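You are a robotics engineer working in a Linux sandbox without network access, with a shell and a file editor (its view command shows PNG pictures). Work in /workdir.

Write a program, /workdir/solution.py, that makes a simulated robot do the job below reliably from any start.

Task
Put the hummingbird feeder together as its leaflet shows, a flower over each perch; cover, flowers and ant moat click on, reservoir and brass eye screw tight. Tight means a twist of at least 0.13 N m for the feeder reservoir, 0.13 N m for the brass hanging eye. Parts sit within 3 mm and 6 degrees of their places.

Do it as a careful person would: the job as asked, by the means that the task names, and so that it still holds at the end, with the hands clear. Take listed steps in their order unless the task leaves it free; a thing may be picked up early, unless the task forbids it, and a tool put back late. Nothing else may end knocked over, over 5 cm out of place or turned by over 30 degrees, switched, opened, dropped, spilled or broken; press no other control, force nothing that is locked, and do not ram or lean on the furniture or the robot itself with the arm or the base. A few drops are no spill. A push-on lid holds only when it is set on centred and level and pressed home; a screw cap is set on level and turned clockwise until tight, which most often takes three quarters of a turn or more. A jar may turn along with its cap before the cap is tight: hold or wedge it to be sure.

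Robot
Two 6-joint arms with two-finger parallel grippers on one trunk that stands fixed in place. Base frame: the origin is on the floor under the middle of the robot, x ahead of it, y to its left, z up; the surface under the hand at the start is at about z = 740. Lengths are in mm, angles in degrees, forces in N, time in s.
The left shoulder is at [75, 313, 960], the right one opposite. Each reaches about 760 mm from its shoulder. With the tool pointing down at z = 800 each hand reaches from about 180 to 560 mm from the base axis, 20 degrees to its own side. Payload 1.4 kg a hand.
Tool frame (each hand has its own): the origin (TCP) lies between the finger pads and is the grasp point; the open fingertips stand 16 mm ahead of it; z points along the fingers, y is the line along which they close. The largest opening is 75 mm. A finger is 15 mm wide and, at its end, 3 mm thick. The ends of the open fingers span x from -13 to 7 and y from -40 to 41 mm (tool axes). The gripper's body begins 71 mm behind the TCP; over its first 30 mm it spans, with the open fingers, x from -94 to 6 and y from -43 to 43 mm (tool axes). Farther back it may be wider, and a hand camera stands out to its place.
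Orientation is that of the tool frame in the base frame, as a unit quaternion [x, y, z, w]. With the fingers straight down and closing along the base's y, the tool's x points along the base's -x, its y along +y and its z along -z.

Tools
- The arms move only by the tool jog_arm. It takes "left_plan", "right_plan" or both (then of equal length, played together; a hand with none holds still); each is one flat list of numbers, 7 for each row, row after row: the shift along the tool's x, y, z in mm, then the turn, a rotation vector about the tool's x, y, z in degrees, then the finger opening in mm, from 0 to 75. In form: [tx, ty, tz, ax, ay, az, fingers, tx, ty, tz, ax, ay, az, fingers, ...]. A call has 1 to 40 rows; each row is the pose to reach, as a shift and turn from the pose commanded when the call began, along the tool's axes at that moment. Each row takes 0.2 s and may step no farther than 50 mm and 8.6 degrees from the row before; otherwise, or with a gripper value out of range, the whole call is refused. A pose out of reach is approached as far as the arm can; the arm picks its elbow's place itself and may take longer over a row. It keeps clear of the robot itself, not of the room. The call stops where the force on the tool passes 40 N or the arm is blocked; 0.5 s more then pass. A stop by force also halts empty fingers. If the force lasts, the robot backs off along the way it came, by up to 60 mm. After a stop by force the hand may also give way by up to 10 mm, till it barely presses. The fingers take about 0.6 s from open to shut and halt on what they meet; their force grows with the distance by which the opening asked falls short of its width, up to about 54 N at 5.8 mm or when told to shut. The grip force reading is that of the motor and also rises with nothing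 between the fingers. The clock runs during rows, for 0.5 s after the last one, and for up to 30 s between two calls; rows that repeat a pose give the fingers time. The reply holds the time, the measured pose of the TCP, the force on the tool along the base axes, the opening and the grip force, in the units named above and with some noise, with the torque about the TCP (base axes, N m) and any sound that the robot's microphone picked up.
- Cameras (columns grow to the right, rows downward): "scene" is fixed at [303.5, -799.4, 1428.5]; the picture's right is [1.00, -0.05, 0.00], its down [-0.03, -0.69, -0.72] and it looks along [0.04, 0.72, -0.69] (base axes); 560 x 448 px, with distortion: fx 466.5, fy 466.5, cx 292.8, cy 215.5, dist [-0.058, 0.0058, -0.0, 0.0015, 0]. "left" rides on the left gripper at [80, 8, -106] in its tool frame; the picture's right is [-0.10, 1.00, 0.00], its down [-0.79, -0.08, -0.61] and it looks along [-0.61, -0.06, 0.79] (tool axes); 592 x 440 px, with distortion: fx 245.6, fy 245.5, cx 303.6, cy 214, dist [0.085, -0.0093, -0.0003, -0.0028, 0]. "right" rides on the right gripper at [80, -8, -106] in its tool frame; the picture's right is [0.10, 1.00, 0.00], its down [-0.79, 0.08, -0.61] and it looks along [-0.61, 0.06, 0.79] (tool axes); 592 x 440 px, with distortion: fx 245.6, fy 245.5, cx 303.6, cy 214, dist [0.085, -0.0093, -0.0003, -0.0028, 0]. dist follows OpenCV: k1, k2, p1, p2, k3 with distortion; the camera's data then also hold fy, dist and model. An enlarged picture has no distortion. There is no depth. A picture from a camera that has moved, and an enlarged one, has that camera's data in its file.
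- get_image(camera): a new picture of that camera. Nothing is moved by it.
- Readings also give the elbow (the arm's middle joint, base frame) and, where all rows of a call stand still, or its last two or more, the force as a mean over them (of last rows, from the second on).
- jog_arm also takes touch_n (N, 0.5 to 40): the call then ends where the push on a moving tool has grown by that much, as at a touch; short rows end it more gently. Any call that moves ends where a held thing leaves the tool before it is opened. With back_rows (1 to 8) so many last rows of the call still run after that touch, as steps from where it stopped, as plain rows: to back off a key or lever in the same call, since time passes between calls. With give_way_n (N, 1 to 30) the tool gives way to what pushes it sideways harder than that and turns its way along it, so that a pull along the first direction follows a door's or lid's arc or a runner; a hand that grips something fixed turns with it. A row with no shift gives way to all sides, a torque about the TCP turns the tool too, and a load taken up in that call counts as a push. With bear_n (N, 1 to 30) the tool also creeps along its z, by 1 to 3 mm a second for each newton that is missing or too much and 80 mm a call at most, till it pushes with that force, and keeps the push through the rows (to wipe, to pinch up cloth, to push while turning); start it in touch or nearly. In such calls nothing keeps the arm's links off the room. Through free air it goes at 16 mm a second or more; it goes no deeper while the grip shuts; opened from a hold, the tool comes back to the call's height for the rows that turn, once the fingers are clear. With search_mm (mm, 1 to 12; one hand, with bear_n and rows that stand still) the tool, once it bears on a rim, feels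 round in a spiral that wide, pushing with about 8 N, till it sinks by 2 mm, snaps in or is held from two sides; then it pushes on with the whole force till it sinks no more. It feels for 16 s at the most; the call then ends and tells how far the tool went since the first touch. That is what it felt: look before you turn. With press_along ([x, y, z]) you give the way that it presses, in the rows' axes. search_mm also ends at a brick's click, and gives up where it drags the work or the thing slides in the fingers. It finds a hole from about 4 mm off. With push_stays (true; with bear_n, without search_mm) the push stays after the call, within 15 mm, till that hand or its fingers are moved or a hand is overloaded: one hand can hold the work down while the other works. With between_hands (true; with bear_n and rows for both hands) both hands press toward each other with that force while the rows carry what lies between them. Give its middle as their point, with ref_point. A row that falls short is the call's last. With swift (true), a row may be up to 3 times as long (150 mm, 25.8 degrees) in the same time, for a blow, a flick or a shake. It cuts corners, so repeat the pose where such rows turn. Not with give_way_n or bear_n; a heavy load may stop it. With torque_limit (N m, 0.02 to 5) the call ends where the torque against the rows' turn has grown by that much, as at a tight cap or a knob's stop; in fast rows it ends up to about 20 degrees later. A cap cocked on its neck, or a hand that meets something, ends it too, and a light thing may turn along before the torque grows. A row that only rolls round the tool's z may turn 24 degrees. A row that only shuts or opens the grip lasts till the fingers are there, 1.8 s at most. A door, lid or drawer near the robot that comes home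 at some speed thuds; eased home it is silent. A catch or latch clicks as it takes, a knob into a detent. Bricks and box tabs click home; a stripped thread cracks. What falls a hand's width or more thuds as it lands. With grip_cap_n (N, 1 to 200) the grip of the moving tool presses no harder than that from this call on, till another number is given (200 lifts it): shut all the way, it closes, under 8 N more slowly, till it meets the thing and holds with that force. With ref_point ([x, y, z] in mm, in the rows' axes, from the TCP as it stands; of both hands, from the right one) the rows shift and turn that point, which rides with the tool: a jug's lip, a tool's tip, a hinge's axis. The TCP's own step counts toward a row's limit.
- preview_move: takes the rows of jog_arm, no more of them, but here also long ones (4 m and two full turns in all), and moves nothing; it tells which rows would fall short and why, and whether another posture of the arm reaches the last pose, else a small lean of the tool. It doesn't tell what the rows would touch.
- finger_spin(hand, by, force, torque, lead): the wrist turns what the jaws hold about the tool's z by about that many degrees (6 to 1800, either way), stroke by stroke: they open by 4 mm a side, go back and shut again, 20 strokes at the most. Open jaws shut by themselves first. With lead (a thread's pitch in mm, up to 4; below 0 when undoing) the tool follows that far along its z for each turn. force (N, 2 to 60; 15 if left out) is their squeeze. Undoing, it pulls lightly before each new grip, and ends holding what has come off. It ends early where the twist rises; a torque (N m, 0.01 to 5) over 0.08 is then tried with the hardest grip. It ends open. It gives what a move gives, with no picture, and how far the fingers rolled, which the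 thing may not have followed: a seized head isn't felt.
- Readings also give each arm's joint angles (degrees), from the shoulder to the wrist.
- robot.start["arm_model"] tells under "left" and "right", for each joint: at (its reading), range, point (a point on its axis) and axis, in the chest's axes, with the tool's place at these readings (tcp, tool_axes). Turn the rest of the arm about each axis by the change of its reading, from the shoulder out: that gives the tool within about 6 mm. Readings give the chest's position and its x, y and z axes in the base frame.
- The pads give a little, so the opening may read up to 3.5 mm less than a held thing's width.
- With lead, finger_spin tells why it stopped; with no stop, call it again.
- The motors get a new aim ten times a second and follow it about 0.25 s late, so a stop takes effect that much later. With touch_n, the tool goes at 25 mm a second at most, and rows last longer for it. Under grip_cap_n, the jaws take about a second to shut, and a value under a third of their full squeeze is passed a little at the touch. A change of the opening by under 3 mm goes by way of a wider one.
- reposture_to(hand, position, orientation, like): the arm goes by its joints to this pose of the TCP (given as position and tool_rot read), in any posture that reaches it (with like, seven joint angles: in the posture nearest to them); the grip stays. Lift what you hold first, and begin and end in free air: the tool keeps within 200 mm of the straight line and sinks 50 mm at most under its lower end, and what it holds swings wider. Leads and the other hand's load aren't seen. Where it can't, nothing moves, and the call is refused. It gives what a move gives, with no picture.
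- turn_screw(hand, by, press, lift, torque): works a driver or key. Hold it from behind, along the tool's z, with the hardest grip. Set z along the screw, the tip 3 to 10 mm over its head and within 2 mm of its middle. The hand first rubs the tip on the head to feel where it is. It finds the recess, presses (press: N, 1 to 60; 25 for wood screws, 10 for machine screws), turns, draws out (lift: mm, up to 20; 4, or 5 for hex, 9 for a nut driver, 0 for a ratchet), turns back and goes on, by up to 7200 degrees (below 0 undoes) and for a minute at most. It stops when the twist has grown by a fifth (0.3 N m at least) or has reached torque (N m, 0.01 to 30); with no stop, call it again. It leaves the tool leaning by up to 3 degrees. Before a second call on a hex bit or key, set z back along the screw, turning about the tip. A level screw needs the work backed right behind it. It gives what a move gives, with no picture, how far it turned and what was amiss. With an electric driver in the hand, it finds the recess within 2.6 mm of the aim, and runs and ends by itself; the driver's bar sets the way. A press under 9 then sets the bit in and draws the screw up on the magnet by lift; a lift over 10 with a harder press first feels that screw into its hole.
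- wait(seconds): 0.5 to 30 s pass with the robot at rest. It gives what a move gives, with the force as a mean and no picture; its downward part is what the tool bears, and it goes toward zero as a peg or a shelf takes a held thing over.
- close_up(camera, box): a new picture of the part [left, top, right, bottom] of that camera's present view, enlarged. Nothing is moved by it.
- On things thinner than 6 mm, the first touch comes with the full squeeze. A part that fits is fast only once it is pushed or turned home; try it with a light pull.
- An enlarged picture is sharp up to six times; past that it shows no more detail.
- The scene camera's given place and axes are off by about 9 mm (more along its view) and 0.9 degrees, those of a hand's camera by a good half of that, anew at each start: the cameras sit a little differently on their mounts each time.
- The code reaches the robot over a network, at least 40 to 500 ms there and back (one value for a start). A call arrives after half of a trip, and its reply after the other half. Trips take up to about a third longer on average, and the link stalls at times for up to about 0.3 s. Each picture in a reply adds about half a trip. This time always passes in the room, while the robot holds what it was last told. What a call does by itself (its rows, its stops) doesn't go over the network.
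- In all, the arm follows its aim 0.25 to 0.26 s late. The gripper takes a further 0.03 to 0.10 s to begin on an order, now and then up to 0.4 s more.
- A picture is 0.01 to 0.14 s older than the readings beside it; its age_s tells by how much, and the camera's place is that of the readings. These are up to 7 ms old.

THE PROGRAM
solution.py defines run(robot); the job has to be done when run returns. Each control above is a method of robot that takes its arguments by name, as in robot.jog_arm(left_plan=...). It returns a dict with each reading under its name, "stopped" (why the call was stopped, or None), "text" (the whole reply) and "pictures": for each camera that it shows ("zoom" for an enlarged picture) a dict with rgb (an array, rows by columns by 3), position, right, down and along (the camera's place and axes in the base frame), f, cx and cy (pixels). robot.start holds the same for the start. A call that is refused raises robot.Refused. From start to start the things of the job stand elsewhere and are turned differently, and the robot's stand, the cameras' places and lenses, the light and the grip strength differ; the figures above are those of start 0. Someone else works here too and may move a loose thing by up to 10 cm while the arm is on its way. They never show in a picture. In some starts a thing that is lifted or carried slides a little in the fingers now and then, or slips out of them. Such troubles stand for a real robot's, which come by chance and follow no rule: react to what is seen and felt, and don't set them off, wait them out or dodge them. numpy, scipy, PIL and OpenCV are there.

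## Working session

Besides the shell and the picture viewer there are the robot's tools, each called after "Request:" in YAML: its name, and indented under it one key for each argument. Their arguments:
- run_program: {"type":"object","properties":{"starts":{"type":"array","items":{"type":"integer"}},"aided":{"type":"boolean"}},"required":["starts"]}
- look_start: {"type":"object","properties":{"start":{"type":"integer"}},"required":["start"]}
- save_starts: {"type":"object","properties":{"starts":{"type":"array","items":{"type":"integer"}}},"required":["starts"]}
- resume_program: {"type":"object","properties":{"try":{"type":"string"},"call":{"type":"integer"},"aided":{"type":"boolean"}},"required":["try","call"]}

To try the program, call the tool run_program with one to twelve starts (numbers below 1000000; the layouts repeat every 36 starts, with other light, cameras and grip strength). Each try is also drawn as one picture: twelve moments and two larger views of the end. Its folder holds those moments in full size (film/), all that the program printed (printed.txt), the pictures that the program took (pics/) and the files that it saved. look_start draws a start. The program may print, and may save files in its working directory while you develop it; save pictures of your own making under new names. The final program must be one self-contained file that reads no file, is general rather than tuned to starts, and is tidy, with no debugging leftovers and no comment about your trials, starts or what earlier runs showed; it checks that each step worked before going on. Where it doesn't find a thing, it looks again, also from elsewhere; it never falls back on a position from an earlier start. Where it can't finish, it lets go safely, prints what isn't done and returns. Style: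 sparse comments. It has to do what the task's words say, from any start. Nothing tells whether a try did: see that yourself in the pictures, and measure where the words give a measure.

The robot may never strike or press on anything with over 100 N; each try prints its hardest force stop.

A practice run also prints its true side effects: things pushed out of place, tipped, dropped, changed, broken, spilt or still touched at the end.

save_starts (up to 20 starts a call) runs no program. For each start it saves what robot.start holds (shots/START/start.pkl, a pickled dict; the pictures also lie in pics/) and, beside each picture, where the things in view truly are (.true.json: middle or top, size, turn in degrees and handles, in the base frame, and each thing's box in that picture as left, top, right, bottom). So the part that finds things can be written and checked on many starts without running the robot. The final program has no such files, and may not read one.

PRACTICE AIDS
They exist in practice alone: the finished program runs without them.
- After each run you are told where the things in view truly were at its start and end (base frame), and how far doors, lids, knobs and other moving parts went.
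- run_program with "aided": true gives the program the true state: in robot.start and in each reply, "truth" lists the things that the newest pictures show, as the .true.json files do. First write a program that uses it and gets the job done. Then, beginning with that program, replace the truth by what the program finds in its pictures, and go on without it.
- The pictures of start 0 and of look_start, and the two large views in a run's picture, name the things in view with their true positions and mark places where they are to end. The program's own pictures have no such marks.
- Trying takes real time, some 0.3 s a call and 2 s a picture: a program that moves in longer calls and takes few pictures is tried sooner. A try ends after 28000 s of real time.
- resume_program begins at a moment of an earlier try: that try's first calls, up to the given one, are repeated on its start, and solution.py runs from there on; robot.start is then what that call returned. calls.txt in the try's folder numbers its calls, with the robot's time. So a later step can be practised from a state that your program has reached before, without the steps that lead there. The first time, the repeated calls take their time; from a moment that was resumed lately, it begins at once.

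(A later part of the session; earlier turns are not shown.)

```bash
cd /workdir; cat src/l_job.py
```

```text
# ---------------------------------------------------------------- the job

# How deep a part must sink to have found its hole, the push that it may need for that, and those that take it home.
FITS = {"cover": (4, 0, (5, 10, 16)), "perch": (4, 0, (2, 5, 9)), "flower": (3.5, 8, (12, 18, 25)), "gasket": (0, 0, ()),
        "reservoir": (3, 0, ()), "moat": (3, 0, (6, 12, 18)), "eye": (2, 0, ())}
# A thread's pitch, its whole turn, the push and the twist that tighten it, and the opening between strokes.
Thread = collections.namedtuple("Thread", "pitch turn force twist opening")
THREADS = {"reservoir": Thread(3.4, 735, 14, 0.2, 75), "eye": Thread(1.1, 1065, 14, 0.18, 58)}
# Where a fingertip may press a part home: radius and height.
PRESS_SPOTS = {"cover": (44, 12.5), "moat": (25, 34), "flower": (0, 18), "perch": (0, 13.8)}


def about(axis, angle, T, pitch=0.0):
    """T screwed about the z of a pose."""
    return axis @ pose(rot_z(angle), (0, 0, pitch * angle / 360)) @ inv(axis) @ T


class Search:
    """The errors with which a part may be seen against its hole, largest along the camera's ray, and their weights.

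    A ledge beside the hole is given by its direction; the aim keeps a little away from it.
    """

    def __init__(self, ray, ledge):
        random, n = np.random.default_rng(0), 8000
        self.errors = 0.5 * random.normal(size=(n, 3)) + 1.3 * random.normal(size=(n, 1)) * unit(ray)
        self.errors = self.errors * random.choice([1, 1, 1, 2.5], (n, 1)) + 0.5 * ledge
        self.weights, self.ledge = np.ones(n), ledge

    @property
    def rise(self):
        return np.average(self.errors[:, 2], weights=self.weights)

    def aim(self):
        chance = np.histogram2d(*-self.errors[:, :2].T, 49, [(-6.125, 6.125)] * 2, weights=self.weights)[0]
        return (np.array(divmod(np.argmax(cv2.GaussianBlur(chance, (0, 0), 2.8)), 49)) - 24) / 4

    def missed(self, landed):
        """Notes where the foot came to rest, from the middle of the hole's rim. On the ledge it rests higher."""
        truly = landed + self.errors
        self.weights *= 1 - 0.88 * np.exp(-norm(truly[:, :2], axis=1) ** 4)
        self.weights *= np.exp(-(truly[:, 2] + 0.4 - 4.1 * (truly @ self.ledge > 2.6)) ** 2 / 1.3) + 0.06


class Job(Hands):
    """The steps of the leaflet."""

    known, unease, patience = False, 0, 20

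    def sight_seat(self, arm, parent, reach):
        """Sights the base and, far above it, the moat as well."""
        self.sight(arm, self.base, reach)
        if parent.kind == "moat":
            view = self.close_up(arm, parent, 10)
            found = max((fit([view], parent.shape, parent.T, wide, (wide, wide, 0.7, 0.5, 0.5, 1)) for wide in (3, 8)),
                        key=lambda found: found.score)
            DEV.fit(view, parent.shape, parent.T, found, "top")  # dev
            if found.score > 0.6:
                parent.put(shifted(parent.T, (found.T - parent.T)[:3, 3] * (1, 1, 0)), parent.parent)
            elif found.shown > 0.4 and found.score < 0.4:
                raise Trouble("the moat is not where it was")

    def land(self, arm, offset):
        """Lowers the load until it stops or is in its hole. Returns where it stopped, or None if it went in."""
        part = arm.load
        deep, force, _ = FITS[part.kind]
        DEV.path = [offset()]  # dev
        stalls = 0
        for _ in range(5):
            before = offset()
            if before[2] > 0:
                arm.dip(before[2] + 1.5, part.foot)
            else:
                arm.glide(raised(arm.T, min(-deep - 2 - before[2], -2)), 2, rest=1)
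            DEV.path.append(offset())  # dev
            stalls = (stalls + 1 + (arm.force[2] > 2.5)) * (offset()[2] > before[2] - 0.7)
            if offset()[2] < 0.5 - deep or stalls > 1:
                break
        landed = np.r_[before[:2], offset()[2]]
        if force and offset()[2] > -deep:
            arm.push(force, apply(inv(arm.T), part.foot))
            DEV.path.append(offset())  # dev
        return landed if deep and offset()[2] > 0.5 - deep else None

    def has_slid(self, arm):
        part, before, foot = arm.load, arm.load.pose, apply(inv(arm.T), arm.load.foot)
        if self.check_hold(arm) and norm(apply(inv(arm.T), part.foot) - foot) > 1.3:
            return True
        part.pose = before
        return False

    def enter(self, arm, parent, seat):
        """Starts the load into its hole. After a miss it lifts a little and lands on the likeliest spot left."""
        part, entry = arm.load, ENTRY[arm.load.kind]
        ledge = -(parent.T @ seat)[:3, 0] * (part.kind == "perch")

        def hand_at(height, aside=(0, 0)):
            return shifted(parent.T @ seat, (*aside, entry + height)) @ inv(part.pose)

        def tip():
            return apply(inv(arm.T), part.foot)

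        def offset():
            return part.foot - apply(hand_at(-search.rise), tip())

        self.travel(arm, above(arm, hand_at(6), 26))
        arm.rest(2)
        if not self.check_hold(arm):
            raise Trouble("the %s is not seen in the fingers" % part.kind)
        self.sight(arm, self.base)
        arm.glide(hand_at(5), 10, rest=1)
        arm.settle(hand_at(4.5), 1.5, tip(), tries=3)
        for attempt in range(11):
            afresh = attempt == 0 or attempt % 3 == 2 and self.has_slid(arm)
            if afresh or not self.track(arm):
                self.sight_seat(arm, parent, 3)
            if afresh:
                search = Search(part.foot - (arm.T @ arm.eye)[:3, 3], ledge)
            arm.settle(hand_at(-search.rise, search.aim()), 0.35, tip(), tries=6, rise=0)
            self.base.stay = None
            landed = self.land(arm, offset)
            DEV.say("peck", part.kind, search.aim(), "rise %.1f" % search.rise, *DEV.path, "F", arm.force)  # dev
            if landed is None:
                return
            search.missed(landed - UP * search.rise)
            rim = max(offset()[2], 0)
            for _ in range(3):
                if offset()[2] < rim + 1.5:
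                    arm.dip(offset()[2] - rim - 3, part.foot)
        arm.failures.append(arm.T)
        raise Trouble("the %s did not find its hole" % part.kind)

    def free_seats(self, kind):
        return [seat for seat in SEATS[kind][1] if all(norm((part.pose - seat)[:2, 3]) > 9 for part in self.fitted(kind))]

    def drive(self, arm, parent, seat):
        """Takes the load from the mouth of its hole to its seat, or onto its thread. Tells whether it got there."""
        part, snaps = arm.load, self.snaps
        left = THREADS[part.kind].pitch * THREADS[part.kind].turn / 360 if part.kind in THREADS else 0
        arm.glide(raised(arm.T, (parent.T @ seat - part.T)[2, 3] + left - 1), 3, rest=1)
        DEV.say("down", gap(parent.T @ seat, part.T), arm.force)  # dev
        if left:
            self.base.put(shifted(self.base.T, (part.T - parent.T @ seat)[:3, 3] * (1, 1, 0)))
            return True
        for force in FITS[part.kind][2]:
            if self.snaps <= snaps and (part.kind != "perch" or (part.T - parent.T @ seat)[2, 3] > 1.2):
                arm.push(force, part.pose[:3, 3])
                DEV.say("push", force, gap(parent.T @ seat, part.T), arm.force, self.snaps - snaps)  # dev
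                arm.push(0, (0, 0, 0), 2)
        if self.snaps > snaps:
            return True
        seen = self.check_hold(arm)
        self.sight_seat(arm, parent, 4)
        miss = gap(parent.T @ seat, part.T)
        DEV.say("home?", seen, miss)  # dev
        return seen and norm(miss[:2]) < 4.5 and miss[2] < 4 and norm(miss[3:5]) < 10

    def fit_part(self, kind):
        """Takes a loose part of a kind, puts it on a free seat and checks that it sits there."""
        if not self.loose(kind):
            raise Trouble("no loose %s is in sight" % kind)
        tries = {part: sum(norm(part.middle - spot) < 25 for spot in self.tried) for part in self.loose(kind)}
        part = min(tries, key=lambda part: norm(part.middle - self.base.middle) + 1000 * tries[part])
        self.tried.append(part.middle)
        self.make_room(part, 35 if tries[part] % 2 else -3)
        parent = next(thing for thing in self.things if thing.kind == SEATS[kind][0])
        seats = [seat @ pose(rot_z(a)) for seat in self.free_seats(kind) for a in range(0, 360, TURN_STEPS[kind])]
        DEV.say("=====", kind)  # dev
        arm, goal = self.fetch(part, raised(parent.T @ np.array(seats), ENTRY[kind] * (kind == "gasket")))
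        seat = min(seats, key=lambda seat: norm(gap(parent.T @ seat, goal)))
        snaps = self.snaps
        for tries_left in (2, 1, 0):
            self.enter(arm, parent, seat)
            if kind == "gasket" or self.snaps > snaps or self.drive(arm, parent, seat) or not tries_left:
                break
            there = arm.T
            arm.glide(above(arm, there, 22), 5, rest=1)
            if self.snaps > snaps:
                arm.glide(there, 5, rest=1)
                break
        arm.load = None
        part.parent, part.hand, part.pose = parent, None, seat
        part.firm = kind in ("perch", "gasket") or kind in PRESS_SPOTS and self.snaps > snaps
        if kind in THREADS:
            return self.tighten(part, arm)
        if kind == "cover":
            self.seat_cover(part, COVER_LEAD)
        self.let_go(arm, {"cover": 20, "moat": 18}.get(kind, 10))
        self.withdraw(arm)
        self.check_fit(arm, part)
        self.used = []

    def check_fit(self, arm, part):
        arm.rest(1, 75)
        if part.kind == "cover":
            self.measure_cover(arm)
        else:
            self.sight(arm, self.base)
        if self.shows(self.close_up(arm, part, 10), part) is False:
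            arm.failures.append(backed(arm.T, -55))
            part.put(part.T)
            part.firm = part.examined = False
            with contextlib.suppress(Trouble):
                self.locate(arm, part, 40)
            raise Trouble("the %s is not on its seat" % part.kind)

    def press(self, part):
        """Presses a part with the shut fingertips; tells whether it clicked."""
        radius, height = PRESS_SPOTS[part.kind]
        spots = [pose(rot_z(a)) @ pose(rot_y(lean) @ rot_z(yaw) @ DOWN, (radius, 0, height)) @ pose(p=(0, 0, -16))
                 for a in range(45, 360, 90) for lean in range(0, 41, 10) for yaw in range(0, 360, 30)]
        poses = part.T @ np.array(spots)
        options = [(cost, arm, [backed(T, 6), backed(T, 40)])
                   for arm in self.arms for cost, T in zip(working_strain(arm, poses, 40), poses)]
        arm, (near, far) = easiest(options, 2, self.things, 3)
        spot, snaps, tip = inv(part.T) @ backed(near, -6), self.snaps, (0, 0, 16)
        arm.failures.append(near)
        self.travel(arm, far, 40)
        arm.rest(2, 40)
        self.sight(arm, self.base)
        arm.grip(0)
        arm.glide(backed(part.T @ spot, 6), 12, rest=1)
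        arm.settle(backed(part.T @ spot, 6), 1.5, tip, tries=2)
        arm.glide(backed(part.T @ spot, -2), 2.5, rest=1)
        for force in (6, 12, 20):
            if self.snaps <= snaps:
                arm.push(force, tip)
        DEV.say("pressed", part.kind, gap(part.T @ spot, arm.T), arm.force, self.snaps - snaps)  # dev
        arm.push(0, tip, 2)
        arm.glide(backed(arm.T, 40), 15, rest=1)
        self.base.stay, part.firm, part.pressed = None, True, True
        return self.snaps > snaps

    def secure(self):
        """Presses home whatever was heard to come loose."""
        for part in self.fitted("cover") + self.fitted("moat") + self.fitted("cover") + self.fitted("flower"):
            if self.popped:
                with contextlib.suppress(Stuck):
                    self.press(part)
        self.popped = 0

    def span(self, arm, axis, T):
        """How far an arm can turn clockwise about an axis from a pose."""
        poses = np.array([about(axis, -a, T) for a in range(0, 271, 10)])
        others = [thing for thing in self.things if thing.root is not self.base]
        fair = (arm.angles(poses)[1] > 3) & (np.abs(np.diff(arm.angles(poses[[0, *range(28)]])[0][:, 5])) < 40)
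        count = np.argmin(np.r_[fair, False])
        while count > 1 and room(poses[:count:2], 60, others) < 12:
            count -= 2
        return 10 * (count - 1)

    def turning_hold(self, part, arm):
        """The hold from above that lets a hand, rather this one, turn a threaded part farthest: the arm and the grasp."""
        width, spans = min(grasp.width for grasp in grasps(part.kind)), []
        for leans in ((-10,), (-20, 0), (-30, 10)):
            if max([span for span, _, _ in spans], default=0) < 50:
                spans += [(self.span(hand, part.T, part.T @ grasp.T), hand, grasp) for hand in self.arms
                          for grasp in grasps(part.kind) if grasp.lean in leans and grasp.width == width and not grasp.cost]
        spans = [entry for entry in spans if entry[0] >= 20]
        if not spans:
            raise Stuck("no hand can turn the %s here" % part.kind)
        return max(spans, key=lambda entry: entry[0] + 100 * (entry[1] is arm)
                   - 10 * min(strain(entry[1], (part.T @ entry[2].T)[None])[0], 30))[1:]

    def regrip(self, part, arm):
        """Takes a threaded part from above, as far back as the wrist goes. Without an arm at it, one comes first."""
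        hand, grasp = self.turning_hold(part, arm)
        opening, there, swung = THREADS[part.kind].opening, part.T @ grasp.T, False
        hand.failures.append(there)
        if hand is arm:
            now = arm.T
            turn = (heading(there[:, 1]) - heading(now[:, 1])) % 360
            for by in (turn, turn - 360):
                way = [between(about(part.T, by * k, now), about(part.T, by * (k - 1), there), k)
                       for k in np.linspace(0, 1, int(abs(by) / 8) + 8)[1:]]
                q, spare = arm.angles(np.array(way))
                if not swung and spare.min() > 2 and np.abs(np.diff(q, axis=0)).max() < 30:
                    swung = arm.follow(way, rest=1)
        if not swung:
            if arm:
                self.withdraw(arm)
            self.travel(hand, way_out(hand, there, opening, self.things), opening)
            hand.rest(3, opening)
            self.sight_seat(hand, part.parent, 4)
            hand.glide(part.T @ grasp.T, 12, rest=1)
        self.sight_seat(hand, part.parent, 3)
        hand.settle(part.T @ grasp.T, 1.0, tries=3)
        hand.grip(0)
        DEV.say("regrip", part.kind, "width %.1f of %.1f" % (hand.width, grasp.width), bool(swung))  # dev
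        if abs(hand.width + 0.8 - grasp.width) > 4:
            raise Trouble("the %s is not between the fingers" % part.kind)
        hand.failures.pop()
        return hand

    def stroke(self, arm, part, most, pace, force):
        """Bears down on a threaded part and turns it clockwise; tells how far, and whether the twist stopped it."""
        pitch, twist = THREADS[part.kind].pitch, THREADS[part.kind].twist
        axis, tip = part.T, apply(inv(arm.T), part.T[:3, 3])
        arm.push(force, tip)
        start = arm.T
        angles = np.arange(pace, min(self.span(arm, axis, start), most) + 1, pace)
        stopped = len(angles) and arm.follow([about(axis, -a, start, pitch) for a in angles], rest=1, force=force,
                                             tip=tip, torque_limit=twist)["stopped"]
        turned = (heading(start[:, 1]) - heading(arm.T[:, 1]) + 30) % 360 - 30
        DEV.say("stroke", part.kind, "%.0f of %s" % (turned, angles[-1:]), bool(stopped), arm.force, arm.torque)  # dev
        part.pose = part.pose @ pose(rot_z(-turned))
        part.turned += turned
        self.base.stay = None
        return turned, bool(stopped)

    def straighten_cover(self, arm, eye):
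        """By the tight eye in the fingers, eases the cover loose, turns it back and clicks it on again."""
        start, tip = arm.T, apply(inv(arm.T), eye.T[:3, 3])
        for aside in (2, -2, 4, -4, 6.5, -6.5):
            if not self.popped:
                arm.push(14, tip)
                arm.follow([shifted(arm.T, aside * unit(start[:3, 1] * (1, 1, 0)))], rest=2, force=14, tip=tip)
                DEV.say("pry", aside, gap(start, arm.T), arm.force, self.popped)  # dev
        arm.push(0, tip, 2)
        arm.glide(raised(start, 3), 1, rest=1)
        for _ in range(4):
            self.base.stay = None
            turn = self.measure_cover(arm)
            if not self.popped or abs(turn) < 1.2:
                break
            arm.follow([about(eye.T, -a, arm.T) for a in np.linspace(0, turn, int(abs(turn) / 2) + 3)[1:]], rest=2)
        arm.glide(raised(arm.T, start[2, 3] - arm.T[2, 3] - 1), 1.5, rest=1)
        for force in (4, 8):
            if self.popped:
                arm.push(force, tip)
        arm.push(0, tip, 2)
        DEV.say("straightened", self.popped)  # dev

    def tighten(self, part, arm=None):
        """Screws a part home stroke by stroke, until the twist keeps stopping the hand.

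        While the thread runs freely the hand is light, so as not to lever the cover off, and it only nudges the eye round.
        For the rest of the way it bears down, so that the table keeps the base from turning.
        """
        arm, thread, stops = arm or self.regrip(part, None), THREADS[part.kind], 0
        for _ in range(24):
            free = thread.turn - 60 - part.turned
            loosely = free > 15 and part.turned > 60 and arm.width < 10
            if loosely:
                arm.grip(arm.width + 5)
            if free < 15 or self.stroke(arm, part, free, 7, 0 if loosely else 2)[1] and not loosely:
                force, stopped = thread.force + np.clip(-free / 30 - 5, 0, 10), True
                while stopped and not part.firm:
                    turned, stopped = self.stroke(arm, part, 130, 3 if stops == 0 else 2, force)
                    stops = stopped * (1 + stops * (turned < 12))
                    part.firm = stops >= (2 if part.turned > thread.turn - 25 else 5)
            arm.push(0, (0, 0, 0), 2)
            held = part.T
            self.sight(arm, self.base, 8)
            part.put(pose(held[:3, :3], part.T[:3, 3]), part.parent)
            if part.firm and part.kind == "eye" and abs(self.measure_cover(arm)) > 2.2:
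                self.straighten_cover(arm, part)
            arm.grip(thread.opening)
            DEV.say("turned %.0f" % part.turned, part.firm)  # dev
            if part.firm or self.popped:
                return self.withdraw(arm)
            arm = self.regrip(part, arm)
        raise Trouble("the %s does not come tight" % part.kind)

    def undone(self):
        """The kinds of parts that are not all firmly in place, in the leaflet's order."""
        return [kind for kind in ORDER if sum(part.firm for part in self.fitted(kind)) < COUNTS[kind]]

    def arrange(self, kind):
        """Moves the feeder if the next parts are better fitted with it elsewhere."""
        early, late = self.loose("cover", "perch", "flower"), self.loose("gasket", "reservoir", "moat", "eye")
        seats, unease, self.unease = self.free_seats("perch"), self.unease, 0
        if kind not in ("cover", "perch", "flower"):
            if unease > 1 or not self.fitted("reservoir"):
                self.move_base(15, lambda poses: screwing_costs(self.arms, poses, late), unease * bool(self.fitted("reservoir")))
        elif unease or kind != "flower":
            self.move_base(90 if len(seats) in (0, 4) else 360, lambda poses: trimming_costs(self.arms, poses, early, seats)
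                           + np.minimum(screwing_costs(self.arms, poses, late), DETOUR + 4), unease)

    def step(self):
        """Does the next thing that is to be done."""
        if self.popped:
            return self.secure()
        kind = self.undone()[0]
        self.arrange(kind)
        for part in self.fitted(kind):
            if not part.firm:
                return self.tighten(part) if kind in THREADS else self.press(part)
        self.fit_part(kind)

    def clear_hands(self):
        """Sets down what is held, opens the fingers and takes the arm away."""
        arm = self.working
        if arm is not None:
            if arm.load is not None:
                with contextlib.suppress(Blocked):
                    arm.push(0, (0, 0, 0), 2)
                    arm.glide(above(arm, arm.T, 30), 10)
                self.set_aside(arm)
            else:
                if arm.opening < 2:
                    self.let_go(arm, 18)
                with contextlib.suppress(Blocked):
                    self.withdraw(arm)
            self.park(arm)

    def inspect(self):
        """Looks the finished feeder over from two sides."""
        turns = []
        for side in (-75, 75):
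            arm = self.visit(self.arms, apply(self.base.T, (0, 0, 60)), 330, side)
            self.locate(arm, self.base, 20)
            self.audit(arm)
            if self.undone():
                return
            turns.append(self.measure_cover(arm))
        DEV.say("final cover", turns)  # dev
        if abs(np.mean(turns)) > 3.3:
            self.fitted("eye")[0].firm = False
            raise Trouble("the flowers are not over the perches")

    def assemble(self):
        troubles = 0
        while troubles < self.patience:
            try:
                if not self.known:
                    self.clear_hands()
                    self.survey()
                    self.known = True
                while self.popped or self.undone():
                    self.step()
                    DEV.save(self)  # dev
                self.inspect()
                if not self.undone():
                    break
            except (Trouble, LookupError, ValueError) as trouble:
                print("Starting over from a new look:", trouble)
                DEV.trouble(self, trouble)  # dev
                troubles, self.known, self.unease = troubles + 1, False, 12 if isinstance(trouble, Stuck) else 0.1
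        with contextlib.suppress(Trouble):
            self.clear_hands()
        undone = self.undone() + ["last check"] * (troubles == self.patience)
        print("Not done: " + ", ".join(undone) if undone else "The feeder is assembled.")


def run(robot):
    Job(robot).assemble()
```

View /workdir/runs/053_start478/film.png

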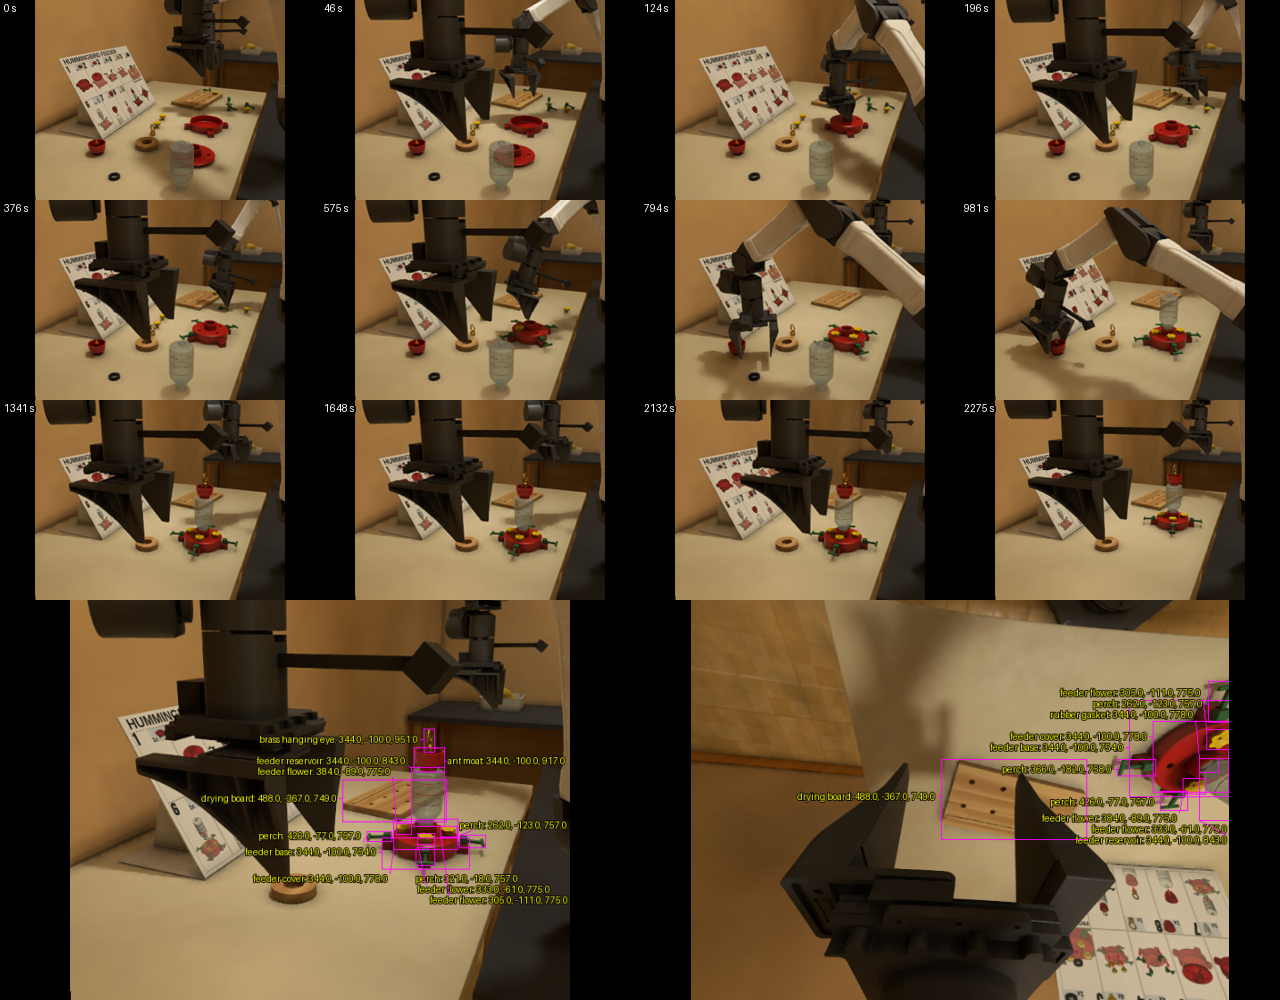

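View /workdir/runs/053_start598/film.png

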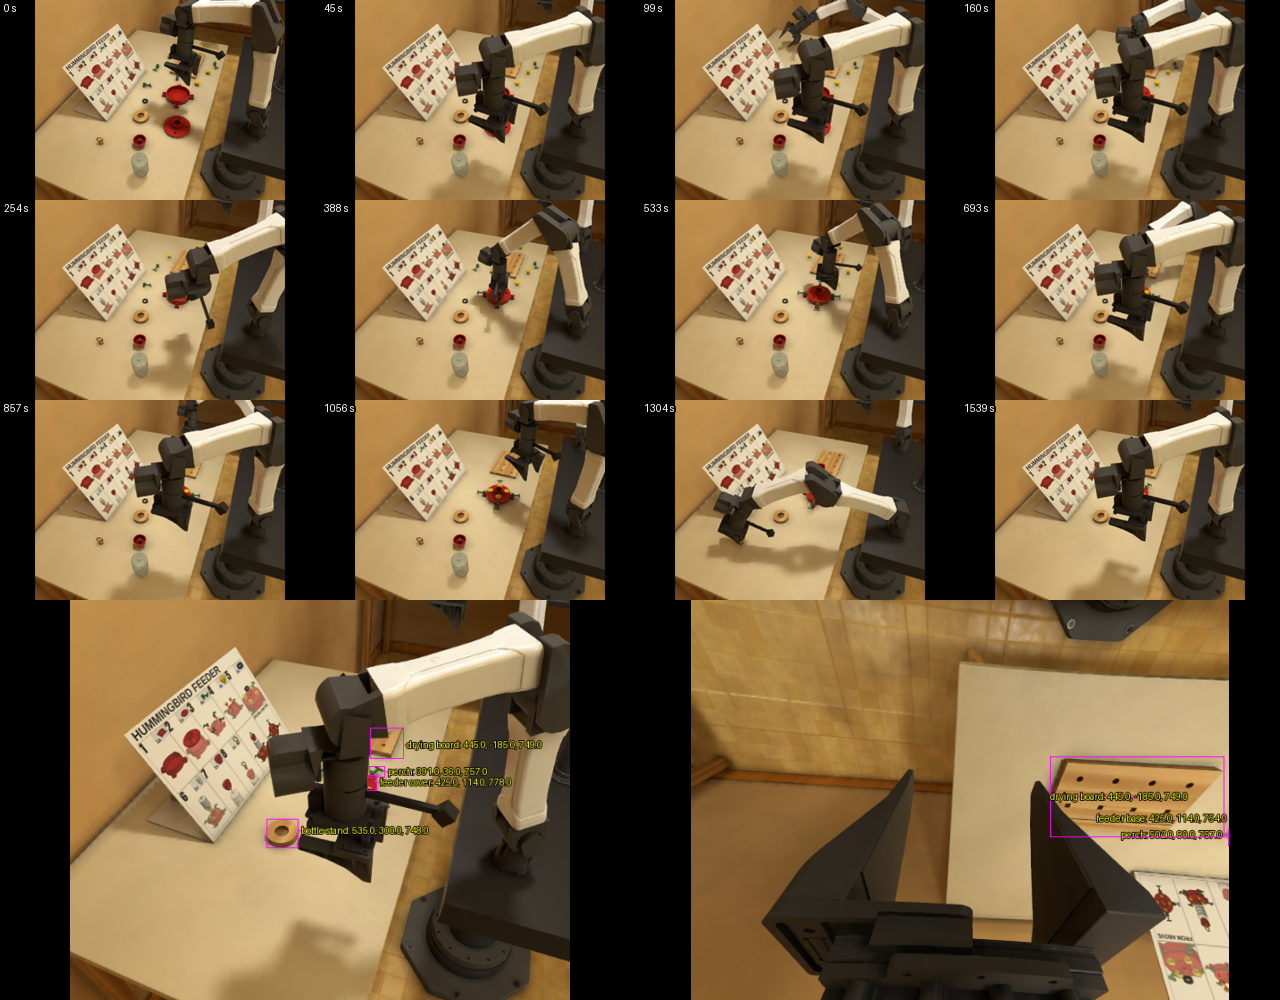

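```bash
cd /workdir; cat runs/053_start478/printed.txt; wc runs/053_start478/calls.txt runs/053_start598/calls.txt; head -c 1500 runs/053_start478/calls.txt; cat runs/053_start598/printed.txt
```

```text
Starting over from a new look: the right arm fell short
Starting over from a new look: no loose flower is in sight
Starting over from a new look: the flower is not where it was
Starting over from a new look: the flower is not where it was
Starting over from a new look: the flower is not where it was
Starting over from a new look: the flower is not where it was
Starting over from a new look: the flower is not where it was
Starting over from a new look: the flower is not where it was
Starting over from a new look: the flower is not where it was
Starting over from a new look: the flower is not where it was
Starting over from a new look: the flower is not where it was
Starting over from a new look: the flower is not where it was
Starting over from a new look: the flower is not where it was
Starting over from a new look: the flower is not where it was
Starting over from a new look: the flower is not where it was
Starting over from a new look: the right arm did not get there
Starting over from a new look: the flower is not where it was
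Starting over from a new look: the flower is not where it was
Starting over from a new look: no hand can get there
Starting over from a new look: the flower is not where it was
Not done: flower, last check
 2002  8008 45242 runs/053_start478/calls.txt
 1191  4764 25301 runs/053_start598/calls.txt
 3193 12772 70543 total
1 1.6 s reposture_to
2 3.0 s reposture_to
3 4.3 s reposture_to
4 5.3 s jog_arm
5 6.3 s jog_arm
6 6.4 s close_up
7 7.5 s jog_arm
8 7.6 s close_up
9 8.9 s jog_arm
10 9.0 s close_up
11 9.3 s get_image
12 10.6 s reposture_to
13 11.6 s jog_arm
14 11.7 s get_image
15 13.1 s reposture_to
16 14.1 s jog_arm
17 14.2 s get_image
18 15.7 s reposture_to
19 16.8 s jog_arm
20 16.9 s get_image
21 18.2 s reposture_to
22 19.2 s jog_arm
23 19.3 s get_image
24 21.0 s reposture_to
25 22.2 s reposture_to
26 23.2 s jog_arm
27 24.2 s jog_arm
28 24.3 s close_up
29 25.4 s jog_arm
30 25.5 s close_up
31 26.8 s jog_arm
32 26.9 s close_up
33 27.2 s get_image
34 28.5 s reposture_to
35 29.5 s jog_arm
36 29.6 s get_image
37 31.0 s reposture_to
38 32.0 s jog_arm
39 32.1 s get_image
40 33.4 s reposture_to
41 34.4 s jog_arm
42 34.5 s get_image
43 35.9 s reposture_to
44 36.9 s jog_arm
45 37.0 s get_image
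46 39.8 s reposture_to
47 41.0 s jog_arm
48 41.1 s close_up
49 42.8 s reposture_to
50 44.0 s jog_arm
51 44.0 s close_up
52 46.2 s reposture_to
53 47.4 s jog_arm
54 47.5 s close_up
55 49.3 s reposture_to
56 50.5 s jog_arm
57 50.6 s close_up
58 52.2 s reposture_to
59 53.6 s jog_arm
60 53.7 s close_up
61 55.7 s reposture_to
62 57.4 s reposture_to
63 58.6 s jog_arm
64 58.7 s close_up
65 60.9 s reposture_to
66 62.1 s jog_arm
67 62.2 s close_up
68 64.0 s reposture_to
69 65.2 s jog_arm
70 65.3 s close_up
71 66.7 s reposture_to
72 67.9 s jog_arm
73 68.0 s close_up
74 70.1 s reposture_to
75 71.7 s reposture_to
76 72.9 s Starting over from a new look: the reservoir is not where it was
Starting over from a new look: the reservoir is not where it was
The feeder is assembled.
```

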